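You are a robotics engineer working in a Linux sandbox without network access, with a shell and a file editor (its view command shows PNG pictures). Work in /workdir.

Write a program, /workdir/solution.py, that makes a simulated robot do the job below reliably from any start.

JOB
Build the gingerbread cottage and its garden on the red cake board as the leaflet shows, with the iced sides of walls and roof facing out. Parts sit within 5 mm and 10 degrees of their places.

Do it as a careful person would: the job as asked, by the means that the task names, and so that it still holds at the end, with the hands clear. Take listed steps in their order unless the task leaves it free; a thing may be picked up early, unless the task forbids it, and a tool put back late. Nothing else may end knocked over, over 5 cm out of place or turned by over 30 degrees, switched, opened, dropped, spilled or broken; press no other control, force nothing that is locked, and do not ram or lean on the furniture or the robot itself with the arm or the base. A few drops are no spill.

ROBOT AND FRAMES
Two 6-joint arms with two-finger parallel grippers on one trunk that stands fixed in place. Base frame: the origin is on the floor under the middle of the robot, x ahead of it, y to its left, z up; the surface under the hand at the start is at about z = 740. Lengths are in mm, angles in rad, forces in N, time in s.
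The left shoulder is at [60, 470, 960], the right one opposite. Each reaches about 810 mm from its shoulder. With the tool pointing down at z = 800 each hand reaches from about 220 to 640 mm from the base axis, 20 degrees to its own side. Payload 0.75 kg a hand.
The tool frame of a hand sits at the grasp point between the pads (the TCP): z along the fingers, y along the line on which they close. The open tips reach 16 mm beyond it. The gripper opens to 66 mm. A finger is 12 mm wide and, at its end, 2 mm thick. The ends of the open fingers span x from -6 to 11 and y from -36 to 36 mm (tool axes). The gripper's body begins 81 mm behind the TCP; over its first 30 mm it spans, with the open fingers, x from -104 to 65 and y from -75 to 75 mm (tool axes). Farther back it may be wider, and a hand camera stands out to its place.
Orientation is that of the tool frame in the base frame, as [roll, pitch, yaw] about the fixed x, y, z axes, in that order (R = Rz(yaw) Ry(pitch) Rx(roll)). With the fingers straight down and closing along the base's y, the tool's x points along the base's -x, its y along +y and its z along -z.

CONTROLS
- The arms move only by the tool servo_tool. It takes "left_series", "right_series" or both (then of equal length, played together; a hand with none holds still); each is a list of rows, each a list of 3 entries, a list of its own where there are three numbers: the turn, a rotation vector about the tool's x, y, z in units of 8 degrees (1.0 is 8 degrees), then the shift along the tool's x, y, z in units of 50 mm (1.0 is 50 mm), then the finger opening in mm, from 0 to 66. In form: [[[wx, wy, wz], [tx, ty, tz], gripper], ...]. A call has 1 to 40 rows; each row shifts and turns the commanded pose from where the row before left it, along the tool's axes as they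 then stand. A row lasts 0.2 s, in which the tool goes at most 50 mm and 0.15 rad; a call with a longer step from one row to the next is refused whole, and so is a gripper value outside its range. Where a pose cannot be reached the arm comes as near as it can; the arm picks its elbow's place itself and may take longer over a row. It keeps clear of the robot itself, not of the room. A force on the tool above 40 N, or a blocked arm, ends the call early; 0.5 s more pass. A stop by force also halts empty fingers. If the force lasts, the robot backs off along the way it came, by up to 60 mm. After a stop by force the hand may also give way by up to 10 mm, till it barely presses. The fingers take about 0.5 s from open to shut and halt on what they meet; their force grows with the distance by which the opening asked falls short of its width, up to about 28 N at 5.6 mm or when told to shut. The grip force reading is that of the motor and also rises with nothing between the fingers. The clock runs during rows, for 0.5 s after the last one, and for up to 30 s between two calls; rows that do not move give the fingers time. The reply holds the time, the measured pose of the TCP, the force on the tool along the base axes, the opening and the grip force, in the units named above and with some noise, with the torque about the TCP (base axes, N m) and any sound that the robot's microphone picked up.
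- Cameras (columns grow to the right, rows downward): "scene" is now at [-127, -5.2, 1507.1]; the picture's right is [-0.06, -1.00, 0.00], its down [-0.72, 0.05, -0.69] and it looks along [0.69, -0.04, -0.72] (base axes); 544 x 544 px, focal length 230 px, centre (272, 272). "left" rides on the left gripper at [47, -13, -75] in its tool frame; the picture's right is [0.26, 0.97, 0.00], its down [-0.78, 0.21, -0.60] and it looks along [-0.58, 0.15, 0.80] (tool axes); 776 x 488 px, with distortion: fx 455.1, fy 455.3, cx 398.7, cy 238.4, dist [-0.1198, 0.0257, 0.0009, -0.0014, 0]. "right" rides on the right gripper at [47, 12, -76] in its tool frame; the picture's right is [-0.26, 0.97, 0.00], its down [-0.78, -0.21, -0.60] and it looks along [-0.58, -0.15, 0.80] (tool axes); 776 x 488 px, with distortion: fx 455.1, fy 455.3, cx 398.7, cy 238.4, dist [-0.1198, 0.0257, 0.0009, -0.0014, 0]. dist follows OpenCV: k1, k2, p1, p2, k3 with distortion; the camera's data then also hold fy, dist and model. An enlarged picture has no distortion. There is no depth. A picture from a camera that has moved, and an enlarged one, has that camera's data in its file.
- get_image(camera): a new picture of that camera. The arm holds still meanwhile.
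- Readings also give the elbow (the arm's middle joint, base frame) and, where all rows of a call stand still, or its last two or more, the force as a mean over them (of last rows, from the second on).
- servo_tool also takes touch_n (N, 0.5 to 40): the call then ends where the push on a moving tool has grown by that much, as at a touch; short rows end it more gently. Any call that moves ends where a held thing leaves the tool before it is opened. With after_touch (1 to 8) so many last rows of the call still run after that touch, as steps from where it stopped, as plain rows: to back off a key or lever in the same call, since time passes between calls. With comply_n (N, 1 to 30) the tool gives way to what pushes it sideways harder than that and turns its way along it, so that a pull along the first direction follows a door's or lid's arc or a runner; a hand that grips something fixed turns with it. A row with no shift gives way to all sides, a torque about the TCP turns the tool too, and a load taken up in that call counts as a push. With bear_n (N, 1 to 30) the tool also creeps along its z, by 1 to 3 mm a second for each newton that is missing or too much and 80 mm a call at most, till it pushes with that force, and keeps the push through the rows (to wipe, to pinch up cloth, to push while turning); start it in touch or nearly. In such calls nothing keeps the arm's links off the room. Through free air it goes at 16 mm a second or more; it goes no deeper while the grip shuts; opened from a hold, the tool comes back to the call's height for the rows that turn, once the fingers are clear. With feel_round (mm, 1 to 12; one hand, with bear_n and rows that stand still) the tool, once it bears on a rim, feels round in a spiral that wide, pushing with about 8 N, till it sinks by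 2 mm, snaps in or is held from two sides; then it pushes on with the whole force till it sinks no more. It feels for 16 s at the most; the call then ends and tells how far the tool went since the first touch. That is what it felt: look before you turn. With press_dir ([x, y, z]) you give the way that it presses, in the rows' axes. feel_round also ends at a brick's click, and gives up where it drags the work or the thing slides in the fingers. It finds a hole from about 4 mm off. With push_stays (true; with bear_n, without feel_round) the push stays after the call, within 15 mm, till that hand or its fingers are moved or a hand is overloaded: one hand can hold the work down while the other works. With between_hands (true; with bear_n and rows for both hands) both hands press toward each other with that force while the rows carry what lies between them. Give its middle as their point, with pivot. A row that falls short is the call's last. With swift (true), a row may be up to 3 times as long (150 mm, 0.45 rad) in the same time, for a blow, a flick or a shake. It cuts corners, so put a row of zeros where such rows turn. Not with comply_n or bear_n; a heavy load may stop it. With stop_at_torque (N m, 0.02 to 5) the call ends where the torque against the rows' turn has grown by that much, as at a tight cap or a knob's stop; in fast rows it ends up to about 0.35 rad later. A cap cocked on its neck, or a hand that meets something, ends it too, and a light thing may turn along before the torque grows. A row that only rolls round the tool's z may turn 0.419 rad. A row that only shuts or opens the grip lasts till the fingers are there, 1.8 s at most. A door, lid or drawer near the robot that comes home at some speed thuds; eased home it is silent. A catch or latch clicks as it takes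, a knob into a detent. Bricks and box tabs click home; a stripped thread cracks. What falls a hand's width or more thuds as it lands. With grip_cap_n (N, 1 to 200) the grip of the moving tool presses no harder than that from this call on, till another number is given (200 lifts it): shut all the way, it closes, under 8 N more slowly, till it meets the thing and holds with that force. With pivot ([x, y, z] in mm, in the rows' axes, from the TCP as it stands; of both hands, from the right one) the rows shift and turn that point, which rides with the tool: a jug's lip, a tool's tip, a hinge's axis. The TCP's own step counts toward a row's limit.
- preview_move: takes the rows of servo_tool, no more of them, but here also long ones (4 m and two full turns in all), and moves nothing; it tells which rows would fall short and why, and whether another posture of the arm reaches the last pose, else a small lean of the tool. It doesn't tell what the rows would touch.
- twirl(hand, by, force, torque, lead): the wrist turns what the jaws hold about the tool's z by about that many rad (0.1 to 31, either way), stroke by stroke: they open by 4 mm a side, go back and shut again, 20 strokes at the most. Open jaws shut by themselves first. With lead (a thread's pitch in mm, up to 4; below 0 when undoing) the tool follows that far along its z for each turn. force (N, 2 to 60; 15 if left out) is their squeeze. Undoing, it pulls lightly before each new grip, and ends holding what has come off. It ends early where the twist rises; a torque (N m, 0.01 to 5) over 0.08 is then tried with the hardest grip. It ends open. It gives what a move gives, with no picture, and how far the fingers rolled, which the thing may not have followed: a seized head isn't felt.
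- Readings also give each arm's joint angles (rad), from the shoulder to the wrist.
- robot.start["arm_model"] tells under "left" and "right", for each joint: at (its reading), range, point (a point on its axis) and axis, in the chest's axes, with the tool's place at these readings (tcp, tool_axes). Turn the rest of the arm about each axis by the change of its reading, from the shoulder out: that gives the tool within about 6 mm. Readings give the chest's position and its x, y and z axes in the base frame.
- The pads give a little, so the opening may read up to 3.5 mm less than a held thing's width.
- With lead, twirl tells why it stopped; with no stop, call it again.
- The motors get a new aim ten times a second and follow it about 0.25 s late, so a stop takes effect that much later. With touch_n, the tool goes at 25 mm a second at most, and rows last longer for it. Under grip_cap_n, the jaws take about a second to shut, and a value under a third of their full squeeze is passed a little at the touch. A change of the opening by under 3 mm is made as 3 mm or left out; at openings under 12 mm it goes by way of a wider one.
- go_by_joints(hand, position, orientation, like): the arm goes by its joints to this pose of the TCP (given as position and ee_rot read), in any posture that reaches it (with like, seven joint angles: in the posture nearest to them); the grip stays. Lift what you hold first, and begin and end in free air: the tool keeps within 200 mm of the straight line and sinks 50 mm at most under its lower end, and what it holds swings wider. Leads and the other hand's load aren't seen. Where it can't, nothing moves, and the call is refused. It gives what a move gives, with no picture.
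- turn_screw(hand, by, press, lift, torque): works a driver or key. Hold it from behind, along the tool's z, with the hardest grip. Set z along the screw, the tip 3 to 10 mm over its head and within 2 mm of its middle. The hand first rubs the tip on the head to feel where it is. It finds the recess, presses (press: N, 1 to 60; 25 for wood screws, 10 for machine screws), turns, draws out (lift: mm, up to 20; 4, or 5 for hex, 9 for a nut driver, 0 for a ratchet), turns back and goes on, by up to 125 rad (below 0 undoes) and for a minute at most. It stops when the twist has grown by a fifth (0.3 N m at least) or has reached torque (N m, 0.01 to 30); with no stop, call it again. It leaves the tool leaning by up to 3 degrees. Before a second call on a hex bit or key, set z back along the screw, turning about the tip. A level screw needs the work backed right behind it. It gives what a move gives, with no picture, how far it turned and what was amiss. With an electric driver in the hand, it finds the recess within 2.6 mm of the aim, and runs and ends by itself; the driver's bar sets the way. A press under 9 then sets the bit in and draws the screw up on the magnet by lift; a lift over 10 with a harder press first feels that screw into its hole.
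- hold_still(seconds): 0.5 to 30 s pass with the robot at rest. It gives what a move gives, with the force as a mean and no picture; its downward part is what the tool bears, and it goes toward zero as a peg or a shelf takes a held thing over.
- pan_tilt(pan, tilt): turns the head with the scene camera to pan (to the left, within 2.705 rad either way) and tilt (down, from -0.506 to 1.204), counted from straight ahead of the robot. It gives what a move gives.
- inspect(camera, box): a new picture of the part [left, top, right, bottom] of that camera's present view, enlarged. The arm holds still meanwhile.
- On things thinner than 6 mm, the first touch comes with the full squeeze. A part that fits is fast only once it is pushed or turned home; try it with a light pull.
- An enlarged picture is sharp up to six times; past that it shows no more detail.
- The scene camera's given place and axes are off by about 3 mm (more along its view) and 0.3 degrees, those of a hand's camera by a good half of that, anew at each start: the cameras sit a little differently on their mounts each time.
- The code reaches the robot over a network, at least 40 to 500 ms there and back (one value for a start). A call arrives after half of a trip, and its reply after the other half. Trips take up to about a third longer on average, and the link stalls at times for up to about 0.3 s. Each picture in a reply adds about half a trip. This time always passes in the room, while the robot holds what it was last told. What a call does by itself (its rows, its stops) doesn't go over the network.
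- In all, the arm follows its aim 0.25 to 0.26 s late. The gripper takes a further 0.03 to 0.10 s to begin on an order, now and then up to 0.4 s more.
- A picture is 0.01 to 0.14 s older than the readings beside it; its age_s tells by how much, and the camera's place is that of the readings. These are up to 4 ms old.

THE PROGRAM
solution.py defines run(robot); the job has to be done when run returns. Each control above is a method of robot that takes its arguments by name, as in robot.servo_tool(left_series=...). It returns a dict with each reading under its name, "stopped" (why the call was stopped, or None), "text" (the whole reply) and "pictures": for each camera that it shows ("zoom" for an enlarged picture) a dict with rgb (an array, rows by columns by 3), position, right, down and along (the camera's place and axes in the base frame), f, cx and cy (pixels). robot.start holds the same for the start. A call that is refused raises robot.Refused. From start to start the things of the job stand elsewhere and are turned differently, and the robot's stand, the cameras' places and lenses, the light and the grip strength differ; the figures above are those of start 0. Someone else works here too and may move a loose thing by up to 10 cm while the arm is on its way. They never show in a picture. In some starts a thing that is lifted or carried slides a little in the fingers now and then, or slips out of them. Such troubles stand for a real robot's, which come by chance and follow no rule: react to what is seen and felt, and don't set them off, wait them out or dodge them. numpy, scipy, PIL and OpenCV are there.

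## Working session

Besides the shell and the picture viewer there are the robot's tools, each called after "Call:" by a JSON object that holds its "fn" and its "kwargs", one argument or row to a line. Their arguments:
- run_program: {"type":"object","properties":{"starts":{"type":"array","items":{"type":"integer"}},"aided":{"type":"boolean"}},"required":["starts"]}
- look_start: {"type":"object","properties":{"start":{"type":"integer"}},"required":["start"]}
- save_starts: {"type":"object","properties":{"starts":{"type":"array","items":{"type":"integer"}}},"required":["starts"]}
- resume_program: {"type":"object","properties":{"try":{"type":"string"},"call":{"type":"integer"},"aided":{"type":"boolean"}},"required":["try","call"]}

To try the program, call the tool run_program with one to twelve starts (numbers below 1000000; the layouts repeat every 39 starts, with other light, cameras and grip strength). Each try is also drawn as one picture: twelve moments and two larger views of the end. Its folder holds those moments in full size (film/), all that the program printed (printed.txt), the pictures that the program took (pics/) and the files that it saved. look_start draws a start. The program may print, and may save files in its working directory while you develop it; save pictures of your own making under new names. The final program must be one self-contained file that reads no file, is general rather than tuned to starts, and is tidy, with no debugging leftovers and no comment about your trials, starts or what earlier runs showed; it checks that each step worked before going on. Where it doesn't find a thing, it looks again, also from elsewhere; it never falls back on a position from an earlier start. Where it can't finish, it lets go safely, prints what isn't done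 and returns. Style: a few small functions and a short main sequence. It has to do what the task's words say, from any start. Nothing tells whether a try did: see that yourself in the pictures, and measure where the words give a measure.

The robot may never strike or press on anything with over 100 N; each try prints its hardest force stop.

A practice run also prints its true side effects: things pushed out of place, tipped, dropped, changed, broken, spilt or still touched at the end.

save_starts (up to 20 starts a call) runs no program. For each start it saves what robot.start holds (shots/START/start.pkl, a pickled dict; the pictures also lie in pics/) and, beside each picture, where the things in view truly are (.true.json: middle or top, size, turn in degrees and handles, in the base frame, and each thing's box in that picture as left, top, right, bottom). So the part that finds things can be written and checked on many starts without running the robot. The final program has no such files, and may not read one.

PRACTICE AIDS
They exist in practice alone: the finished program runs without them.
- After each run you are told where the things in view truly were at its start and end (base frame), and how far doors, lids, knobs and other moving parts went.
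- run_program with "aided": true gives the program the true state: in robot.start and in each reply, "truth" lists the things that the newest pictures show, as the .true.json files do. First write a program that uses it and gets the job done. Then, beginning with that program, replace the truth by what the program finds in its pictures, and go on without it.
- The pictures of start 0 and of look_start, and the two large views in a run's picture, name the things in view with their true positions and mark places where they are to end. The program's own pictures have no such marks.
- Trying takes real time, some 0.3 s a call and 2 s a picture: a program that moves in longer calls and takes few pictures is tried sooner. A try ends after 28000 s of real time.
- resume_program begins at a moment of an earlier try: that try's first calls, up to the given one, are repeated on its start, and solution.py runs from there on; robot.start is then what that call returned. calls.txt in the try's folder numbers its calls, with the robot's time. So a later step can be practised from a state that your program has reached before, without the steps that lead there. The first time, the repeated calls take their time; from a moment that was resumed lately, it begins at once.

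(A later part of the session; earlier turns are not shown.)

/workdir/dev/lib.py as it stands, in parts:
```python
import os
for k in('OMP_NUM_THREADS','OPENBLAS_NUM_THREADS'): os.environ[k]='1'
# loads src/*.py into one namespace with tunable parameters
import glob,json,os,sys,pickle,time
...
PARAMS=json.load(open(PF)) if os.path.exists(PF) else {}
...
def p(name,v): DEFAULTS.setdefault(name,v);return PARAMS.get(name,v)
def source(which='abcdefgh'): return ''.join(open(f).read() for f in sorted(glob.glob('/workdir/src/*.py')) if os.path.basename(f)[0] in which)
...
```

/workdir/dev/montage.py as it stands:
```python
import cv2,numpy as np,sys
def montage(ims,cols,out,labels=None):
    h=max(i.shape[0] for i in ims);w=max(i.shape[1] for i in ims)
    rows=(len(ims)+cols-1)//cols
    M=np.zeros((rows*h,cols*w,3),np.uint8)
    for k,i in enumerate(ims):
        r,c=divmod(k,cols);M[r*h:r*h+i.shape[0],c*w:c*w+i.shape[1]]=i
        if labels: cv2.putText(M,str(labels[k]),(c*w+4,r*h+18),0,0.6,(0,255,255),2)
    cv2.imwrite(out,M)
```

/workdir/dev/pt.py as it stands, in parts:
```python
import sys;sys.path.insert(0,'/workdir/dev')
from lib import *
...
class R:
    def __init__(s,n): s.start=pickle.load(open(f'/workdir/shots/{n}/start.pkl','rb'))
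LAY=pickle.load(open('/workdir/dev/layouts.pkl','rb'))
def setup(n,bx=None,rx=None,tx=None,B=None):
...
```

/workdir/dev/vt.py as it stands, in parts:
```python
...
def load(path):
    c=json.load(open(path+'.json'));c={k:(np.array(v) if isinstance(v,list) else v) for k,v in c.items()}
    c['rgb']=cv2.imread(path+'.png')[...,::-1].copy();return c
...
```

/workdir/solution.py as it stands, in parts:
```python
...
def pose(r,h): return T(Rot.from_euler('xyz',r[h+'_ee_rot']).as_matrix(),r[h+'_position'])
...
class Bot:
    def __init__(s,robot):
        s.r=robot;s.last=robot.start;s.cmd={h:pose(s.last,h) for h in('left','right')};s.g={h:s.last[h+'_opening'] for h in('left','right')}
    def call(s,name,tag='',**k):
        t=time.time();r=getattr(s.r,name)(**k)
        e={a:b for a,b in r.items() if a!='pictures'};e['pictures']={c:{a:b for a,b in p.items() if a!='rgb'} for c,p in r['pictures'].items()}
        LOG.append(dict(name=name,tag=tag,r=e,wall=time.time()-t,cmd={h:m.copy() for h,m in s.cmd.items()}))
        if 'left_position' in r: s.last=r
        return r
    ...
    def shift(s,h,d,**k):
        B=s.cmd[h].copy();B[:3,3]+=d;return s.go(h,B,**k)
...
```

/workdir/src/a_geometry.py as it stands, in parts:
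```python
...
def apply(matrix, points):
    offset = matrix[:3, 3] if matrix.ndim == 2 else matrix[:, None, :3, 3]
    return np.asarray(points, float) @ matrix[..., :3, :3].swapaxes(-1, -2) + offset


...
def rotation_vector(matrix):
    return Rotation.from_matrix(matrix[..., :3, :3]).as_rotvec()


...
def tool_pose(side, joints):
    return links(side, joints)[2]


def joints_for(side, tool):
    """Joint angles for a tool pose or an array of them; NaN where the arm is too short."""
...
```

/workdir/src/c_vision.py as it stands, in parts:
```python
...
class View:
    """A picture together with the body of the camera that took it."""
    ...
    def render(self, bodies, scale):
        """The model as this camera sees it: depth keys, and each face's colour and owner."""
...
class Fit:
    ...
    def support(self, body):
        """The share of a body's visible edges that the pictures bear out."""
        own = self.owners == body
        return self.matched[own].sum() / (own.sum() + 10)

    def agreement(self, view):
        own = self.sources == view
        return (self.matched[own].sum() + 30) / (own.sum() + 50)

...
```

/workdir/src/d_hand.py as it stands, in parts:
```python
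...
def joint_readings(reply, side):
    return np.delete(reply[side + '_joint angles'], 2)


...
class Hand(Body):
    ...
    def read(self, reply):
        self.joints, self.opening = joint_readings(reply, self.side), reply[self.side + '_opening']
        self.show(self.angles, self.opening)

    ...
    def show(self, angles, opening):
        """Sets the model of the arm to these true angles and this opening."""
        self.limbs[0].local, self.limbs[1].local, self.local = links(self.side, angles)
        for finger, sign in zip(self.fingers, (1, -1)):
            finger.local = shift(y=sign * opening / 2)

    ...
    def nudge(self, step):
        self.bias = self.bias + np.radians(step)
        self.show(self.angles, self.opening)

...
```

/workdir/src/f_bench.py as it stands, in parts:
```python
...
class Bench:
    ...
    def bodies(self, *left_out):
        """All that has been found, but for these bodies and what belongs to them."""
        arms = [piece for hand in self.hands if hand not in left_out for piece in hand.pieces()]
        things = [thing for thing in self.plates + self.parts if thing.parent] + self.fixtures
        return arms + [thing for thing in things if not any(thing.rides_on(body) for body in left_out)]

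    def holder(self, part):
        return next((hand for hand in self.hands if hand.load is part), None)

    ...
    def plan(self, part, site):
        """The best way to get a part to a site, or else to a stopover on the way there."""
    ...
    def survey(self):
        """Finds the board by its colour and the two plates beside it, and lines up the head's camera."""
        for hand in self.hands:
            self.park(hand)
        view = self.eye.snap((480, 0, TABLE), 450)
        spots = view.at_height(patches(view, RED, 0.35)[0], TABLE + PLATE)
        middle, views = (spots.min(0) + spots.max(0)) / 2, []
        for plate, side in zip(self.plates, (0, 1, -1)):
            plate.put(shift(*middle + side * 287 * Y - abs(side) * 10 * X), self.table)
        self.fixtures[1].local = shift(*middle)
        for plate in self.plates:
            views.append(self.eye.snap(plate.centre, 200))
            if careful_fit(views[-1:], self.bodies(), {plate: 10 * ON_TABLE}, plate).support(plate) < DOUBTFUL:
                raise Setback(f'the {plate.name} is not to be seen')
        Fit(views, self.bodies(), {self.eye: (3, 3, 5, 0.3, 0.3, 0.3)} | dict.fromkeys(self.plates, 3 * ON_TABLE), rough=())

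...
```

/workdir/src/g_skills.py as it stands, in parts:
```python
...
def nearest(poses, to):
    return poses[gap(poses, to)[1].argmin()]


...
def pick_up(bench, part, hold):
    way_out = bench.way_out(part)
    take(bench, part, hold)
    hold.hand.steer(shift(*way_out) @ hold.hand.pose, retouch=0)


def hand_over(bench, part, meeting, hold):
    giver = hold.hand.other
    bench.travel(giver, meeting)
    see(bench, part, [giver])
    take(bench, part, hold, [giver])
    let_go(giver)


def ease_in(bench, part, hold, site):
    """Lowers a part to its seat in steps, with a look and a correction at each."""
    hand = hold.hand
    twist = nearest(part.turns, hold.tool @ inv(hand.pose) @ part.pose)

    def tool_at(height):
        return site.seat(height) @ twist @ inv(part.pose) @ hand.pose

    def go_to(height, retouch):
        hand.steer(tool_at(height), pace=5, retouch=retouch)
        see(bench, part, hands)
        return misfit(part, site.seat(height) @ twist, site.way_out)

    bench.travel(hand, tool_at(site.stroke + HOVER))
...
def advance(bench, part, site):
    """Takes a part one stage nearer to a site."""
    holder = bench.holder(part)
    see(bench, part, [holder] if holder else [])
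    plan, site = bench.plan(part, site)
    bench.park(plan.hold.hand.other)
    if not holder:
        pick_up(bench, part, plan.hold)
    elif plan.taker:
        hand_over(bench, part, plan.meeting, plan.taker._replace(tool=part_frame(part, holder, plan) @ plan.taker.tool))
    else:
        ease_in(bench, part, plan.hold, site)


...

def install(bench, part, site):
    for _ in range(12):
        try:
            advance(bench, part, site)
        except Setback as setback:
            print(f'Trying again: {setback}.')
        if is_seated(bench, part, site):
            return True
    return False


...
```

```bash
cd /workdir && python - <<'E'
f='/workdir/src/g_skills.py';s=open(f).read()
s=s.replace('''def ease_in(bench, part, hold, site):
    """Lowers a part to its seat in steps, with a look and a correction at each."""
    hand = hold.hand
    twist = nearest(part.turns, hold.tool @ inv(hand.pose) @ part.pose)

''','''def ease_in(bench, part, hand, site):
    """Lowers a part to its seat in steps, with a look and a correction at each."""
''').replace(" @ twist","")
i=s.index("    if not holder:");j=s.index("def install")
s=s[:i]+'''    if not holder:
        return pick_up(bench, part, plan.hold)
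    part.put(holder.pose @ inv(plan.hold.tool), holder.pinch)
    return hand_over(bench, part, plan.meeting, plan.taker) if plan.taker else ease_in(bench, part, holder, site)


'''+s[j:]
open(f,'w').write(s)
E
cat > dev/state.py <<'E'
# shared by the run hooks and the offline tools
def nodes_of(B):
    N={'eye':B.eye,'table':B.table,'trunk':B.fixtures[0],'leaflet':B.fixtures[1]}
    N.update({p.name:p for p in B.plates});N.update({f'p{i}':p for i,p in enumerate(B.parts)})
    for h in B.hands: N.update({h.side:h,h.side+'.pinch':h.pinch,h.side+'.cam':h.camera})
    return N
def get_state(B):
    N=nodes_of(B);K={id(v):k for k,v in N.items()}
    S={k:(K.get(id(v.parent)),v.local.copy()) for k,v in N.items()}
    S['hands']=[dict(joints=h.joints,bias=h.bias,opening=h.opening,doubt=h.doubt,aim=h.aim,way=h.way,jaws=h.jaws,width=getattr(h,'width',0),load=K.get(id(h.load))) for h in B.hands]
    return S
def set_state(B,S):
    N=nodes_of(B)
    for k,v in N.items(): v.parent,v.local=N.get(S[k][0]),S[k][1].copy()
    for h,d in zip(B.hands,S['hands']): vars(h).update(d);h.load=N.get(d['load']);h.show(h.angles,h.opening)
E
cat > dev/hooks.py <<'E'


# ================================================================ DEV HOOKS
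import pickle as _pk, time as _tm, traceback as _tb, os as _os, functools as _ft
cv2.setNumThreads(1)
np.set_printoptions(precision=1,suppress=True,linewidth=250)
_D=dict(n=0,t=0,B=None,truth=None,log=None,pk=None)
def _say(*a):
    print(f"[{_D['n']} {_D['t']:.0f}s]",*a,file=_D['log'],flush=True)
def _rec(**k): _pk.dump(dict(k,n=_D['n'],t=_D['t']),_D['pk']);_D['pk'].flush()
class _Robot:
    def __init__(s,r): s.r=r;s.start=r.start;s.Refused=r.Refused
    def __getattr__(s,name):
        def call(**k):
            r=getattr(s.r,name)(**k);_D['n']+=1;_D['t']=r.get('t',_D['t'])
            if r.get('truth'): _D['truth']=r['truth']
            for p_ in r['pictures'].values(): p_['n']=_D['n']
            odd=[l for l in r['text'].split('\n') if any(w in l for w in('heard','stopped','reach','body'))]
            if odd: _say('!!',odd)
            if name!='inspect': _rec(kind='call',name=name,r={a:b for a,b in r.items() if a not in('pictures','text','truth')},aims=[h.aim for h in _D['B'].hands] if _D['B'] else None,ways=[h.way for h in _D['B'].hands] if _D['B'] else None,side=[a[0] for a in k if 'series' in a])
            return r
        return call
def _wrap(owner,name,around):
    f=owner[name] if isinstance(owner,dict) else getattr(owner,name)
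    g=_ft.wraps(f)(lambda *a,**k: around(f,*a,**k))
    owner.__setitem__(name,g) if isinstance(owner,dict) else setattr(owner,name,g)
def _init(f,s,*a): f(s,*a);_D['B']=s
_wrap(Bench,'__init__',_init)
def _view(f,s,camera,picture): f(s,camera,picture);s.n=picture.get('n')
_wrap(View,'__init__',_view)
def _dev(a,b):
    d=inv(a)@b;return np.r_[b[:3,3]-a[:3,3],np.degrees(a[:3,:3]@rotation_vector(d))]
def _fit(f,views,bodies,sought,subject,steady={}):
    B=_D['B'];pre=get_state(B);K={id(v):k for k,v in nodes_of(B).items()};p0={n:n.pose for n in sought};t=_tm.process_time();s0=subject.pose@shift(*subject.shape.middle)
    fit=f(views,bodies,sought,subject,steady)
    tr=''
    if _D['truth'] and subject in B.parts:
        c=min(_D['truth'],key=lambda t:norm(np.array(t['centre'])-subject.centre));tr=f"est-true {subject.centre-c['centre']} tilt {c['tilt']}"
    _rec(kind='fit',pre=pre,post=get_state(B),views=[(K[id(v.camera)],v.n) for v in views],sought={K[id(n)]:s for n,s in sought.items()},steady={K[id(n)]:s for n,s in steady.items()},subject=K.get(id(subject)),truth=_D['truth'],support=fit.support(subject))
    _say(f"   fit {subject.name} sup {fit.support(subject):.2f} agr",' '.join(f'{fit.agreement(v):.2f}' for v in views),f"w{fit.sigmas[0]/list(sought.values())[0][0]:.0f} cpu {_tm.process_time()-t:.1f}",'moved',_dev(s0,subject.pose@shift(*subject.shape.middle)),
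         ' '.join(f'{K[id(n)]} {_dev(p0[n],n.pose) if n in B.hands else _dev(pre[K[id(n)]][1],n.local)}' for n in sought if n is not subject),tr)
    return fit
_wrap(globals(),'careful_fit',_fit)
def _steer(f,s,target,*a,**k):
    d=_dev(s.pose,target);n=_D['n'];f(s,target,*a,**k);_say(f'   steer {s.side} {d} left {_dev(target,s.pose)} calls {_D["n"]-n}')
_wrap(Hand,'steer',_steer)
def _travel(f,s,hand,tool):
    n=_D['n'];t=_tm.process_time();f(s,hand,tool)
    if n!=_D['n']: _say(f'   travel {hand.side} to {tool[:3,3]} z {np.round(tool[:3,2]*10)} left {_dev(tool,hand.pose)} q {np.round(hand.joints*10)} bias {np.degrees(hand.bias)} cpu {_tm.process_time()-t:.1f}')
_wrap(Bench,'travel',_travel)
def _plan(f,s,part,site):
    t=_tm.process_time();plan,to=f(s,part,site)
    _say(f"plan {part.name} {plan.hold.hand.side} cost {plan.cost:.1f} pad {apply(plan.hold.tool,PAD)} w {plan.hold.width}",f'-> pad {apply(plan.taker.tool,PAD)}' if plan.taker else '','STOPOVER'*(to is not site),f'cpu {_tm.process_time()-t:.1f}');return plan,to
_wrap(Bench,'plan',_plan)
def _grip(f,s,o):
    n=_D['n'];f(s,o)
    if n!=_D['n'] and o==0: _say(f'   shut {s.side} {s.opening}')
_wrap(Hand,'grip',_grip)
def _misfit(f,*a): r=f(*a);_say(f'      misfit short {r[0]:.1f} aside {r[1]:.1f}');return r
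_wrap(globals(),'misfit',_misfit)
def _named(f,*a,**k):
    _say(f.__name__,*[x.name for x in a if isinstance(x,Body)])
    try: return f(*a,**k)
    except Setback as e: _say('SETBACK',f.__name__,e);raise
for _n in('pick_up','hand_over','ease_in','let_go','slide','locate'):
    if _n in globals(): _wrap(globals(),_n,_named)
def _advance(f,*a,**k):
    try: return f(*a,**k)
    except Setback as e: _say('SETBACK',e);raise
_wrap(globals(),'advance',_advance)
def _install(f,B,part,*a):
    i=B.parts.index(part)
    if ONLY is not None and i not in ONLY: return True
    t=_D['t'];r=f(B,part,*a);m=shift(*part.shape.middle);_say('=====',i,part.name,r,f"{_D['t']-t:.0f}s",_dev(nearest(part.site.pose@part.turns,part.pose)@m,part.pose@m));return r
_wrap(globals(),'install',_install)
_run=run
def run(robot):
    _D['log']=open('dev.log','w');_D['pk']=open('dev.pkl','wb');_pk.dump(robot.start,open('start.pkl','wb'))
    try: (globals().get('experiment') or _run)(_Robot(robot))
    except Exception: _say(_tb.format_exc());print(_tb.format_exc()[-700:])
    _say('END cpu',_tm.process_time());_rec(kind='end',post=get_state(_D['B']))
E
cat > dev/build.py <<'E'
# build.py dev [ONLY] [extra file] | final
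import sys,re;sys.path.insert(0,'/workdir/dev')
from lib import *
s=source()
s=re.sub(r"\bp\('(\w+)', (-?[\d.]+)\)",lambda m:'%g'%round(PARAMS.get(m[1],float(m[2])),1),s)
if sys.argv[1]=='dev':
    s="import os\nfor _k in('OMP_NUM_THREADS','OPENBLAS_NUM_THREADS'): os.environ[_k]='1'\n"+s+f"\nONLY={sys.argv[2] if len(sys.argv)>2 else None}\n"+open('/workdir/dev/state.py').read()+open('/workdir/dev/hooks.py').read()+''.join(open(f).read() for f in sys.argv[3:])
open('/workdir/solution.py','w').write(s);compile(s,'solution.py','exec');print(len(s.split('\n')),'lines')
E
cat > dev/fake.py <<'E'
# a kinematic stand-in for the robot, to catch plain bugs: fake.py START
import sys;sys.path.insert(0,'/workdir/dev')
from lib import *
import pt
n=int(sys.argv[1]);os.makedirs('/workdir/tmp/fake',exist_ok=True);os.chdir('/workdir/tmp/fake')
from pt import *
class Fake:
    Refused=ValueError
    def __init__(s,n):
        s.start=R(n).start;s.W=setup(n);s.t=0;rng=np.random.default_rng(n)
        s.cmd={h.side:tool_pose(h.side,h.joints) for h in s.W.hands}
        for h in s.W.hands: h.nudge(rng.normal(size=6)*[.7,.7,.7,2,2,2])
        for part in s.W.parts:
            if not part.parent: part.put(s.W.tray.pose@shift(rng.uniform(-130,-90),rng.uniform(-100,100)),s.W.tray)
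    def reply(s):
        r=dict(stopped=None,text='',t=s.t,pictures={})
        for h in s.W.hands: r[h.side+'_joint angles']=np.insert(h.joints.round(3),2,0);r[h.side+'_opening']=h.opening
        return r
    def servo_tool(s,**k):
        for h in s.W.hands:
            for w,t,g in k.get(h.side+'_series',[]):
                assert norm(w)*8<=8.59 and norm(t)<=1,(w,t)
                s.cmd[h.side]=s.cmd[h.side]@pose(Rotation.from_rotvec(np.radians(8)*np.array(w)).as_matrix(),np.array(t)*50);s.t+=.2
                h.joints=joints_for(h.side,s.cmd[h.side])
                if g==0 and not h.load:
                    for part in s.W.parts:
                        c=apply(inv(h.pose)@part.pose,part.shape.cloud)-PAD;c=c[(abs(c[:,0])<5)&(abs(c[:,2])<5)&(abs(c[:,1])<h.opening/2)]
                        if len(c): h.load=part;h.opening=np.ptp(c[:,1]);part.put(part.pose,h);break
                    else: h.opening=0
                elif g:
                    if h.load and h.load.parent is h: h.load.put(h.load.pose,s.W.table)
                    h.load=None;h.opening=g
                h.show(h.angles,h.opening)
        s.t+=.7;return s.reply()
    def inspect(s,camera,box):
        cam={'scene':s.W.eye,'left':s.W.hands[0].camera,'right':s.W.hands[1].camera}[camera];z=cam.whole.size[0]/(box[2]-box[0]);cx,cy=(cam.whole.centre-box[:2])*z
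        pic=dict(rgb=cam.whole.rgb,f=cam.whole.focal*z,cx=cx,cy=cy);keys,col,_=View(cam,pic).render(s.W.bodies(),1);pic['rgb']=cv2.GaussianBlur(col[keys&0xFFFF],(0,0),.8).astype(np.uint8)
        return dict(stopped=None,text='',pictures={'zoom':pic})
ns={};exec(compile(open('/workdir/solution.py').read(),'solution.py','exec'),ns);ns['run'](Fake(n))
E
python dev/build.py dev "[0,1]" && time python dev/fake.py 17; cut -c1-260 tmp/fake/dev.log | tail -70
```

```text
1486 lines
Trying again: the side wall has caught on its way in.
Trying again: the side wall has caught on its way in.
Trying again: the side wall has caught on its way in.
Trying again: the side wall has caught on its way in.
Trying again: the side wall has caught on its way in.
Trying again: the side wall has caught on its way in.
Trying again: the side wall has caught on its way in.
Trying again: the side wall has caught on its way in.
Trying again: the side wall has caught on its way in.
Trying again: the side wall has caught on its way in.
Trying again: the side wall has caught on its way in.
Not done: the side wall.
[528 766s]    fit side wall sup 0.95 agr 0.97 0.96 w1 cpu 0.2 moved [-0.1  0.5  0.7  0.2 -0.4 -0.1] right [-0.2  0.4  0.4  0.1  0.   0. ] right.pinch [ 0.1 -0.  -0.2  0.1  0.4  0.2] 
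[528 766s] plan side wall right cost 0.0 pad [ 8.6 -7.7 41.5] w 6   cpu 0.0
[529 770s]    travel left to [ 300.  470. 1010.] z [ -0.  -0. -10.] left [-5.3  0.4  1.7 -0.5 -0.2  1.2] q [-0. -4. 21.  1. 15.  0.] bias [ 0.8  0.2 -0.3 -2.6 -3.8  0.1] cpu 0.1
[529 770s] ease_in side wall right site
[530 774s]    travel left to [ 424.6  195.9 1016.1] z [-4. -9. -3.] left [ 1.2 -3.8 -6.5 -0.1  0.1 -0.6] q [ 2.  4. 16. 13. 17. -1.] bias [ 0.8  0.2 -0.3 -2.6 -3.8  0.1] cpu 0.1
[533 774s]    fit side wall sup 0.97 agr 0.97 0.98 0.96 w1 cpu 0.3 moved [-0.2  0.1 -0.2 -0.1  0.4  0.1] left [-0.  -0.1  0.2 -0.  -0.  -0.1] right [-0.1  0.1 -0.  -0.  -0.1 -0. ] right.pinch [-0.   0.   0.1 -0.  -0.4 -0.1] 
[536 783s]    steer right [ -2.5   4.2 -14.3   0.2  -0.5   0.4] left [ -6.2  -1.2 -15.6  -1.3   0.6   0.4] calls 3
[539 783s]    fit side wall sup 0.98 agr 0.97 0.99 0.95 w1 cpu 0.3 moved [-0.2 -0.3 -0.8 -0.1  0.1  0. ] left [ 0.  0. -0. -0.  0. -0.] right [-0.1 -0.3 -0.7 -0.   0.1 -0. ] right.pinch [-0.1  0.   0.  -0.  -0.  -0. ] 
[539 783s]       misfit short -15.5 aside 7.6
[542 791s]    steer right [ 6.3  1.5  9.3  1.3 -0.7 -0.3] left [ 6.9  2.  16.7  1.9 -0.8 -0.9] calls 3
[545 791s]    fit side wall sup 0.98 agr 0.96 0.98 0.96 w1 cpu 0.3 moved [-0.1 -0.   0.  -0.1 -0.   0. ] left [-0.  0.  0. -0. -0.  0.] right [-0.1 -0.   0.  -0.1 -0.   0. ] right.pinch [ 0.  0. -0. -0. -0. -0.] 
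[545 791s]       misfit short 17.7 aside 8.7
[548 800s]    steer right [ -6.8  -2.  -19.7  -1.9   0.8   0.8] left [ -6.9  -2.5 -16.   -1.8   0.8   0.7] calls 3
[551 800s]    fit side wall sup 0.98 agr 0.97 0.99 0.96 w1 cpu 0.3 moved [ 0.4 -0.1  0.   0.1 -0.1  0. ] left [ 0. -0. -0.  0.  0.  0.] right [ 0.4 -0.2  0.1  0.1 -0.  -0. ] right.pinch [-0.1 -0.   0.   0.1  0.1 -0. ] 
[551 800s]       misfit short -15.0 aside 8.5
[554 809s]    steer right [ 6.4  2.7 15.4  1.7 -0.7 -0.7] left [ 6.5  1.  16.2  1.3 -0.7 -0.4] calls 3
[557 809s]    fit side wall sup 0.97 agr 0.96 0.98 0.95 w1 cpu 0.3 moved [-0.4  0.2  0.2 -0.1  0.  -0. ] left [-0.  0. -0.  0. -0. -0.] right [-0.3  0.3  0.2 -0.   0.   0. ] right.pinch [-0.   0.  -0.  -0.1 -0.  -0. ] 
[557 809s]       misfit short 17.2 aside 7.2
[560 818s]    steer right [ -6.1  -1.3 -16.8  -1.2   0.7   0.4] left [ -6.5  -1.3 -15.4  -1.3   0.6   0.4] calls 3
[563 818s]    fit side wall sup 0.98 agr 0.97 0.99 0.95 w1 cpu 0.3 moved [ 0.  -0.2 -0.3  0.   0.1 -0.1] left [0. 0. 0. 0. 0. 0.] right [ 0.1 -0.3 -0.4 -0.   0.  -0. ] right.pinch [ 0.  -0.1 -0.1 -0.  -0.1  0.1] 
[563 818s]       misfit short -14.8 aside 7.6
[566 826s]    steer right [ 6.4  1.5 15.7  1.2 -0.7 -0.3] left [ 6.3  1.1 16.5  1.2 -0.7 -0.3] calls 3
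[569 826s]    fit side wall sup 0.97 agr 0.96 0.98 0.95 w1 cpu 0.3 moved [ 0.1 -0.1  0.1 -0.  -0.   0. ] left [ 0.   0.  -0.1 -0.   0.  -0. ] right [ 0.1 -0.   0.2  0.  -0.  -0. ] right.pinch [ 0.   0.1  0.1 -0.   0.  -0.1] 
[569 826s]       misfit short 17.6 aside 7.5
[572 835s]    steer right [ -6.5  -1.  -16.6  -1.2   0.7   0.3] left [ -6.8  -1.4 -16.4  -1.3   0.7   0.3] calls 3
[575 835s]    fit side wall sup 0.98 agr 0.97 0.99 0.95 w1 cpu 0.3 moved [-0.1  0.2  0.4  0.1 -0.   0.1] left [-0. -0.  0.  0. -0.  0.] right [-0.1  0.2  0.3  0.  -0.   0. ] right.pinch [-0.  -0.  -0.1  0.   0.  -0. ] 
[575 835s]       misfit short -15.2 aside 7.9
[576 838s]    steer right [ 6.9  1.3  6.   1.2 -0.7 -0.4] left [ 7.6  2.  16.9  1.6 -1.1 -0.5] calls 1
[579 838s]    fit side wall sup 0.98 agr 0.96 0.99 0.96 w1 cpu 0.3 moved [ 0.4 -0.2  0.1 -0.1 -0.  -0. ] left [-0.   0.   0.1  0.  -0.  -0. ] right [ 0.3 -0.1  0.1 -0.  -0.  -0. ] right.pinch [ 0.   0.  -0.  -0.1  0.  -0. ] 
[579 838s]       misfit short 18.6 aside 9.6
[580 840s]    steer right [-7.9 -1.9 18.9 -1.5  1.1  0.5] left [-4.8  2.8 -0.1 -0.3  0.4  0.7] calls 1
[580 840s] SETBACK ease_in the side wall has caught on its way in
[580 840s] SETBACK the side wall has caught on its way in
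[582 840s]    fit side wall sup 0.94 agr 0.96 0.95 w1 cpu 0.2 moved [-0.6  0.1 -0.5  0.   0.1 -0.1] right [-0.5  0.1 -0.6  0.   0.2 -0. ] right.pinch [ 0.1  0.  -0.2  0.   0.   0. ] 
[582 840s] plan side wall right cost 0.0 pad [ 8.4 -7.7 41.5] w 6   cpu 0.0
[583 844s]    travel left to [ 300.  470. 1010.] z [ -0.  -0. -10.] left [-3.2  3.7  1.7  0.5 -0.9  1. ] q [-0. -4. 21.  0. 15.  0.] bias [ 0.8  0.2 -0.4 -2.6 -3.7  0.1] cpu 0.1
[583 844s] ease_in side wall right site
[584 850s]    travel left to [ 443.7  189.  1010.6] z [ 5. -3. -8.] left [ 0.8 -6.1 -5.3  0.5  0.2 -1. ] q [  7.   1.  18.  -1.   8. -15.] bias [ 0.8  0.2 -0.4 -2.6 -3.7  0.1] cpu 0.1
[587 850s]    fit side wall sup 0.98 agr 0.96 0.99 0.95 w1 cpu 0.3 moved [-0.   0.1 -0.2 -0.1 -0.1  0. ] left [-0.2  0.1 -0.8  0.   0.1 -0.1] right [-0.1  0.1 -0.  -0.  -0.1 -0. ] right.pinch [-0.1 -0.   0.2 -0.   0.  -0. ] 
[590 859s]    steer right [  5.3  -3.  -14.1   0.3  -0.4  -0.7] left [  1.2  -8.5 -16.2  -1.3   0.7  -0.7] calls 3
[593 859s]    fit side wall sup 0.98 agr 0.97 0.99 0.96 w1 cpu 0.3 moved [ 0.4  0.1  0.5  0.1 -0.1  0.1] left [-0.  0.  0.  0. -0. -0.] right [ 0.4  0.1  0.6  0.1 -0.1  0.1] right.pinch [-0.   0.   0.   0.   0.1 -0. ] 
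[593 859s]       misfit short -15.0 aside 10.4
[596 868s]    steer right [-1.5  8.4  8.7  1.2 -0.6  0.6] left [-1.6 10.  16.4  1.6 -0.8  1. ] calls 3
[599 868s]    fit side wall sup 0.98 agr 0.97 0.99 0.96 w1 cpu 0.3 moved [ 0.1 -0.4  0.  -0.2 -0.  -0.1] left [-0. -0.  0.  0. -0.  0.] right [ 0.1 -0.2 -0.  -0.   0.  -0.1] right.pinch [ 0.1  0.  -0.  -0.1  0.  -0.1] 
[599 868s]       misfit short 17.6 aside 12.3
[602 877s]    steer right [  1.5  -9.7 -19.4  -1.4   0.8  -0.9] left [  0.9  -9.8 -16.3  -1.6   0.8  -0.8] calls 3
[605 877s]    fit side wall sup 0.98 agr 0.96 0.99 0.94 w1 cpu 0.3 moved [-0.4  0.3 -0.3  0.2  0.1  0. ] left [ 0.  0. -0. -0.  0.  0.] right [-0.4  0.2 -0.2 -0.   0.   0.1] right.pinch [-0.  -0.   0.1  0.1 -0.   0.1] 
[605 877s]       misfit short -15.6 aside 11.9
[608 887s]    steer right [-0.5  9.5 16.1  1.4 -0.8  0.8] left [-1.6  8.3 15.9  1.3 -0.6  0.7] calls 3
[611 887s]    fit side wall sup 0.98 agr 0.96 0.99 0.96 w1 cpu 0.3 moved [ 0.2 -0.   0.2  0.1  0.  -0. ] left [-0. -0.  0.  0. -0. -0.] right [ 0.2 -0.1  0.1 -0.  -0.  -0. ] right.pinch [ 0.1 -0.  -0.1  0.1 -0.1  0. ] 
[611 887s]       misfit short 17.0 aside 10.4
[614 896s]    steer right [  1.5  -8.3 -16.7  -1.3   0.6  -0.7] left [  1.1  -8.4 -15.8  -1.2   0.7  -0.7] calls 3
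[617 896s]    fit side wall sup 0.98 agr 0.97 0.99 0.95 w1 cpu 0.3 moved [ 0.  -0.3 -0.4 -0.1  0.  -0. ] left [-0.   0.  -0.1 -0.   0.   0. ] right [ 0.  -0.3 -0.3 -0.   0.   0. ] right.pinch [-0.  -0.   0.1 -0.1 -0.   0. ] 
[617 896s]       misfit short -15.3 aside 10.9
[620 905s]    steer right [-1.1  8.7 16.1  1.3 -0.7  0.7] left [-1.8  8.3 16.1  1.3 -0.6  0.6] calls 3
[623 905s]    fit side wall sup 0.98 agr 0.96 0.99 0.96 w1 cpu 0.3 moved [ 0.1  0.3  0.6  0.1 -0.1  0.1] left [-0. -0.  0.  0. -0. -0.] right [ 0.1  0.3  0.5  0.  -0.   0. ] right.pinch [-0.   0.  -0.1  0.1  0.  -0. ] 
[623 905s]       misfit short 17.6 aside 10.9
[626 915s]    steer right [  1.8  -8.6 -16.7  -1.4   0.7  -0.7] left [  0.9  -8.7 -16.5  -1.3   0.7  -0.6] calls 3
[629 915s]    fit side wall sup 0.98 agr 0.97 0.99 0.95 w1 cpu 0.3 moved [-0.  -0.2 -0.2  0.   0.  -0. ] left [ 0.  0. -0. -0.  0.  0.] right [ 0.  -0.1 -0.1  0.1  0.  -0. ] right.pinch [-0.   0.   0.1 -0.   0.   0. ] 
[629 915s]       misfit short -15.8 aside 11.0
[630 917s]    steer right [-1.   8.9  6.7  1.3 -0.7  0.7] left [-0.2  9.4 17.2  1.6 -1.1  0.5] calls 1
[633 917s]    fit side wall sup 0.98 agr 0.96 0.99 0.95 w1 cpu 0.3 moved [ 0.1 -0.1 -0.1 -0.  -0.1  0. ] left [-0. -0.  0.  0. -0.  0.] right [ 0.1 -0.1 -0.1 -0.  -0.  -0. ] right.pinch [ 0. -0. -0.  0.  0. -0.] 
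[633 917s]       misfit short 18.6 aside 11.5
[634 919s]    steer right [ 0.1 -9.3 18.9 -1.6  1.2 -0.6] left [ 2.9 -4.6 -0.8 -0.3  0.4 -0.4] calls 1
[634 919s] SETBACK ease_in the side wall has caught on its way in
[634 919s] SETBACK the side wall has caught on its way in
[634 919s] ===== 0 side wall False 899s [ 2.7 -4.9 38.1 -0.3  0.4 -0.4]
[635 925s]    travel left to [ 300.  470. 1010.] z [ -0.  -0. -10.] left [-5.5  0.5  1.3 -0.5 -0.1  1.2] q [-0. -4. 21.  1. 15.  0.] bias [ 0.7  0.2 -0.3 -2.5 -3.8 -0.1] cpu 0.1
[636 933s]    travel right to [ 300. -470. 1010.] z [ -0.  -0. -10.] left [-3.1  0.3 -3.5  0.   0.7 -0.5] q [ 0. -4. 21.  0. 15. -0.] bias [-0.6 -0.6 -0.2 -0.1 -4.6  1.9] cpu 0.7
[636 933s] END cpu 53.161120526
real	0m54.109s
user	0m52.991s
sys	0m0.238s
```

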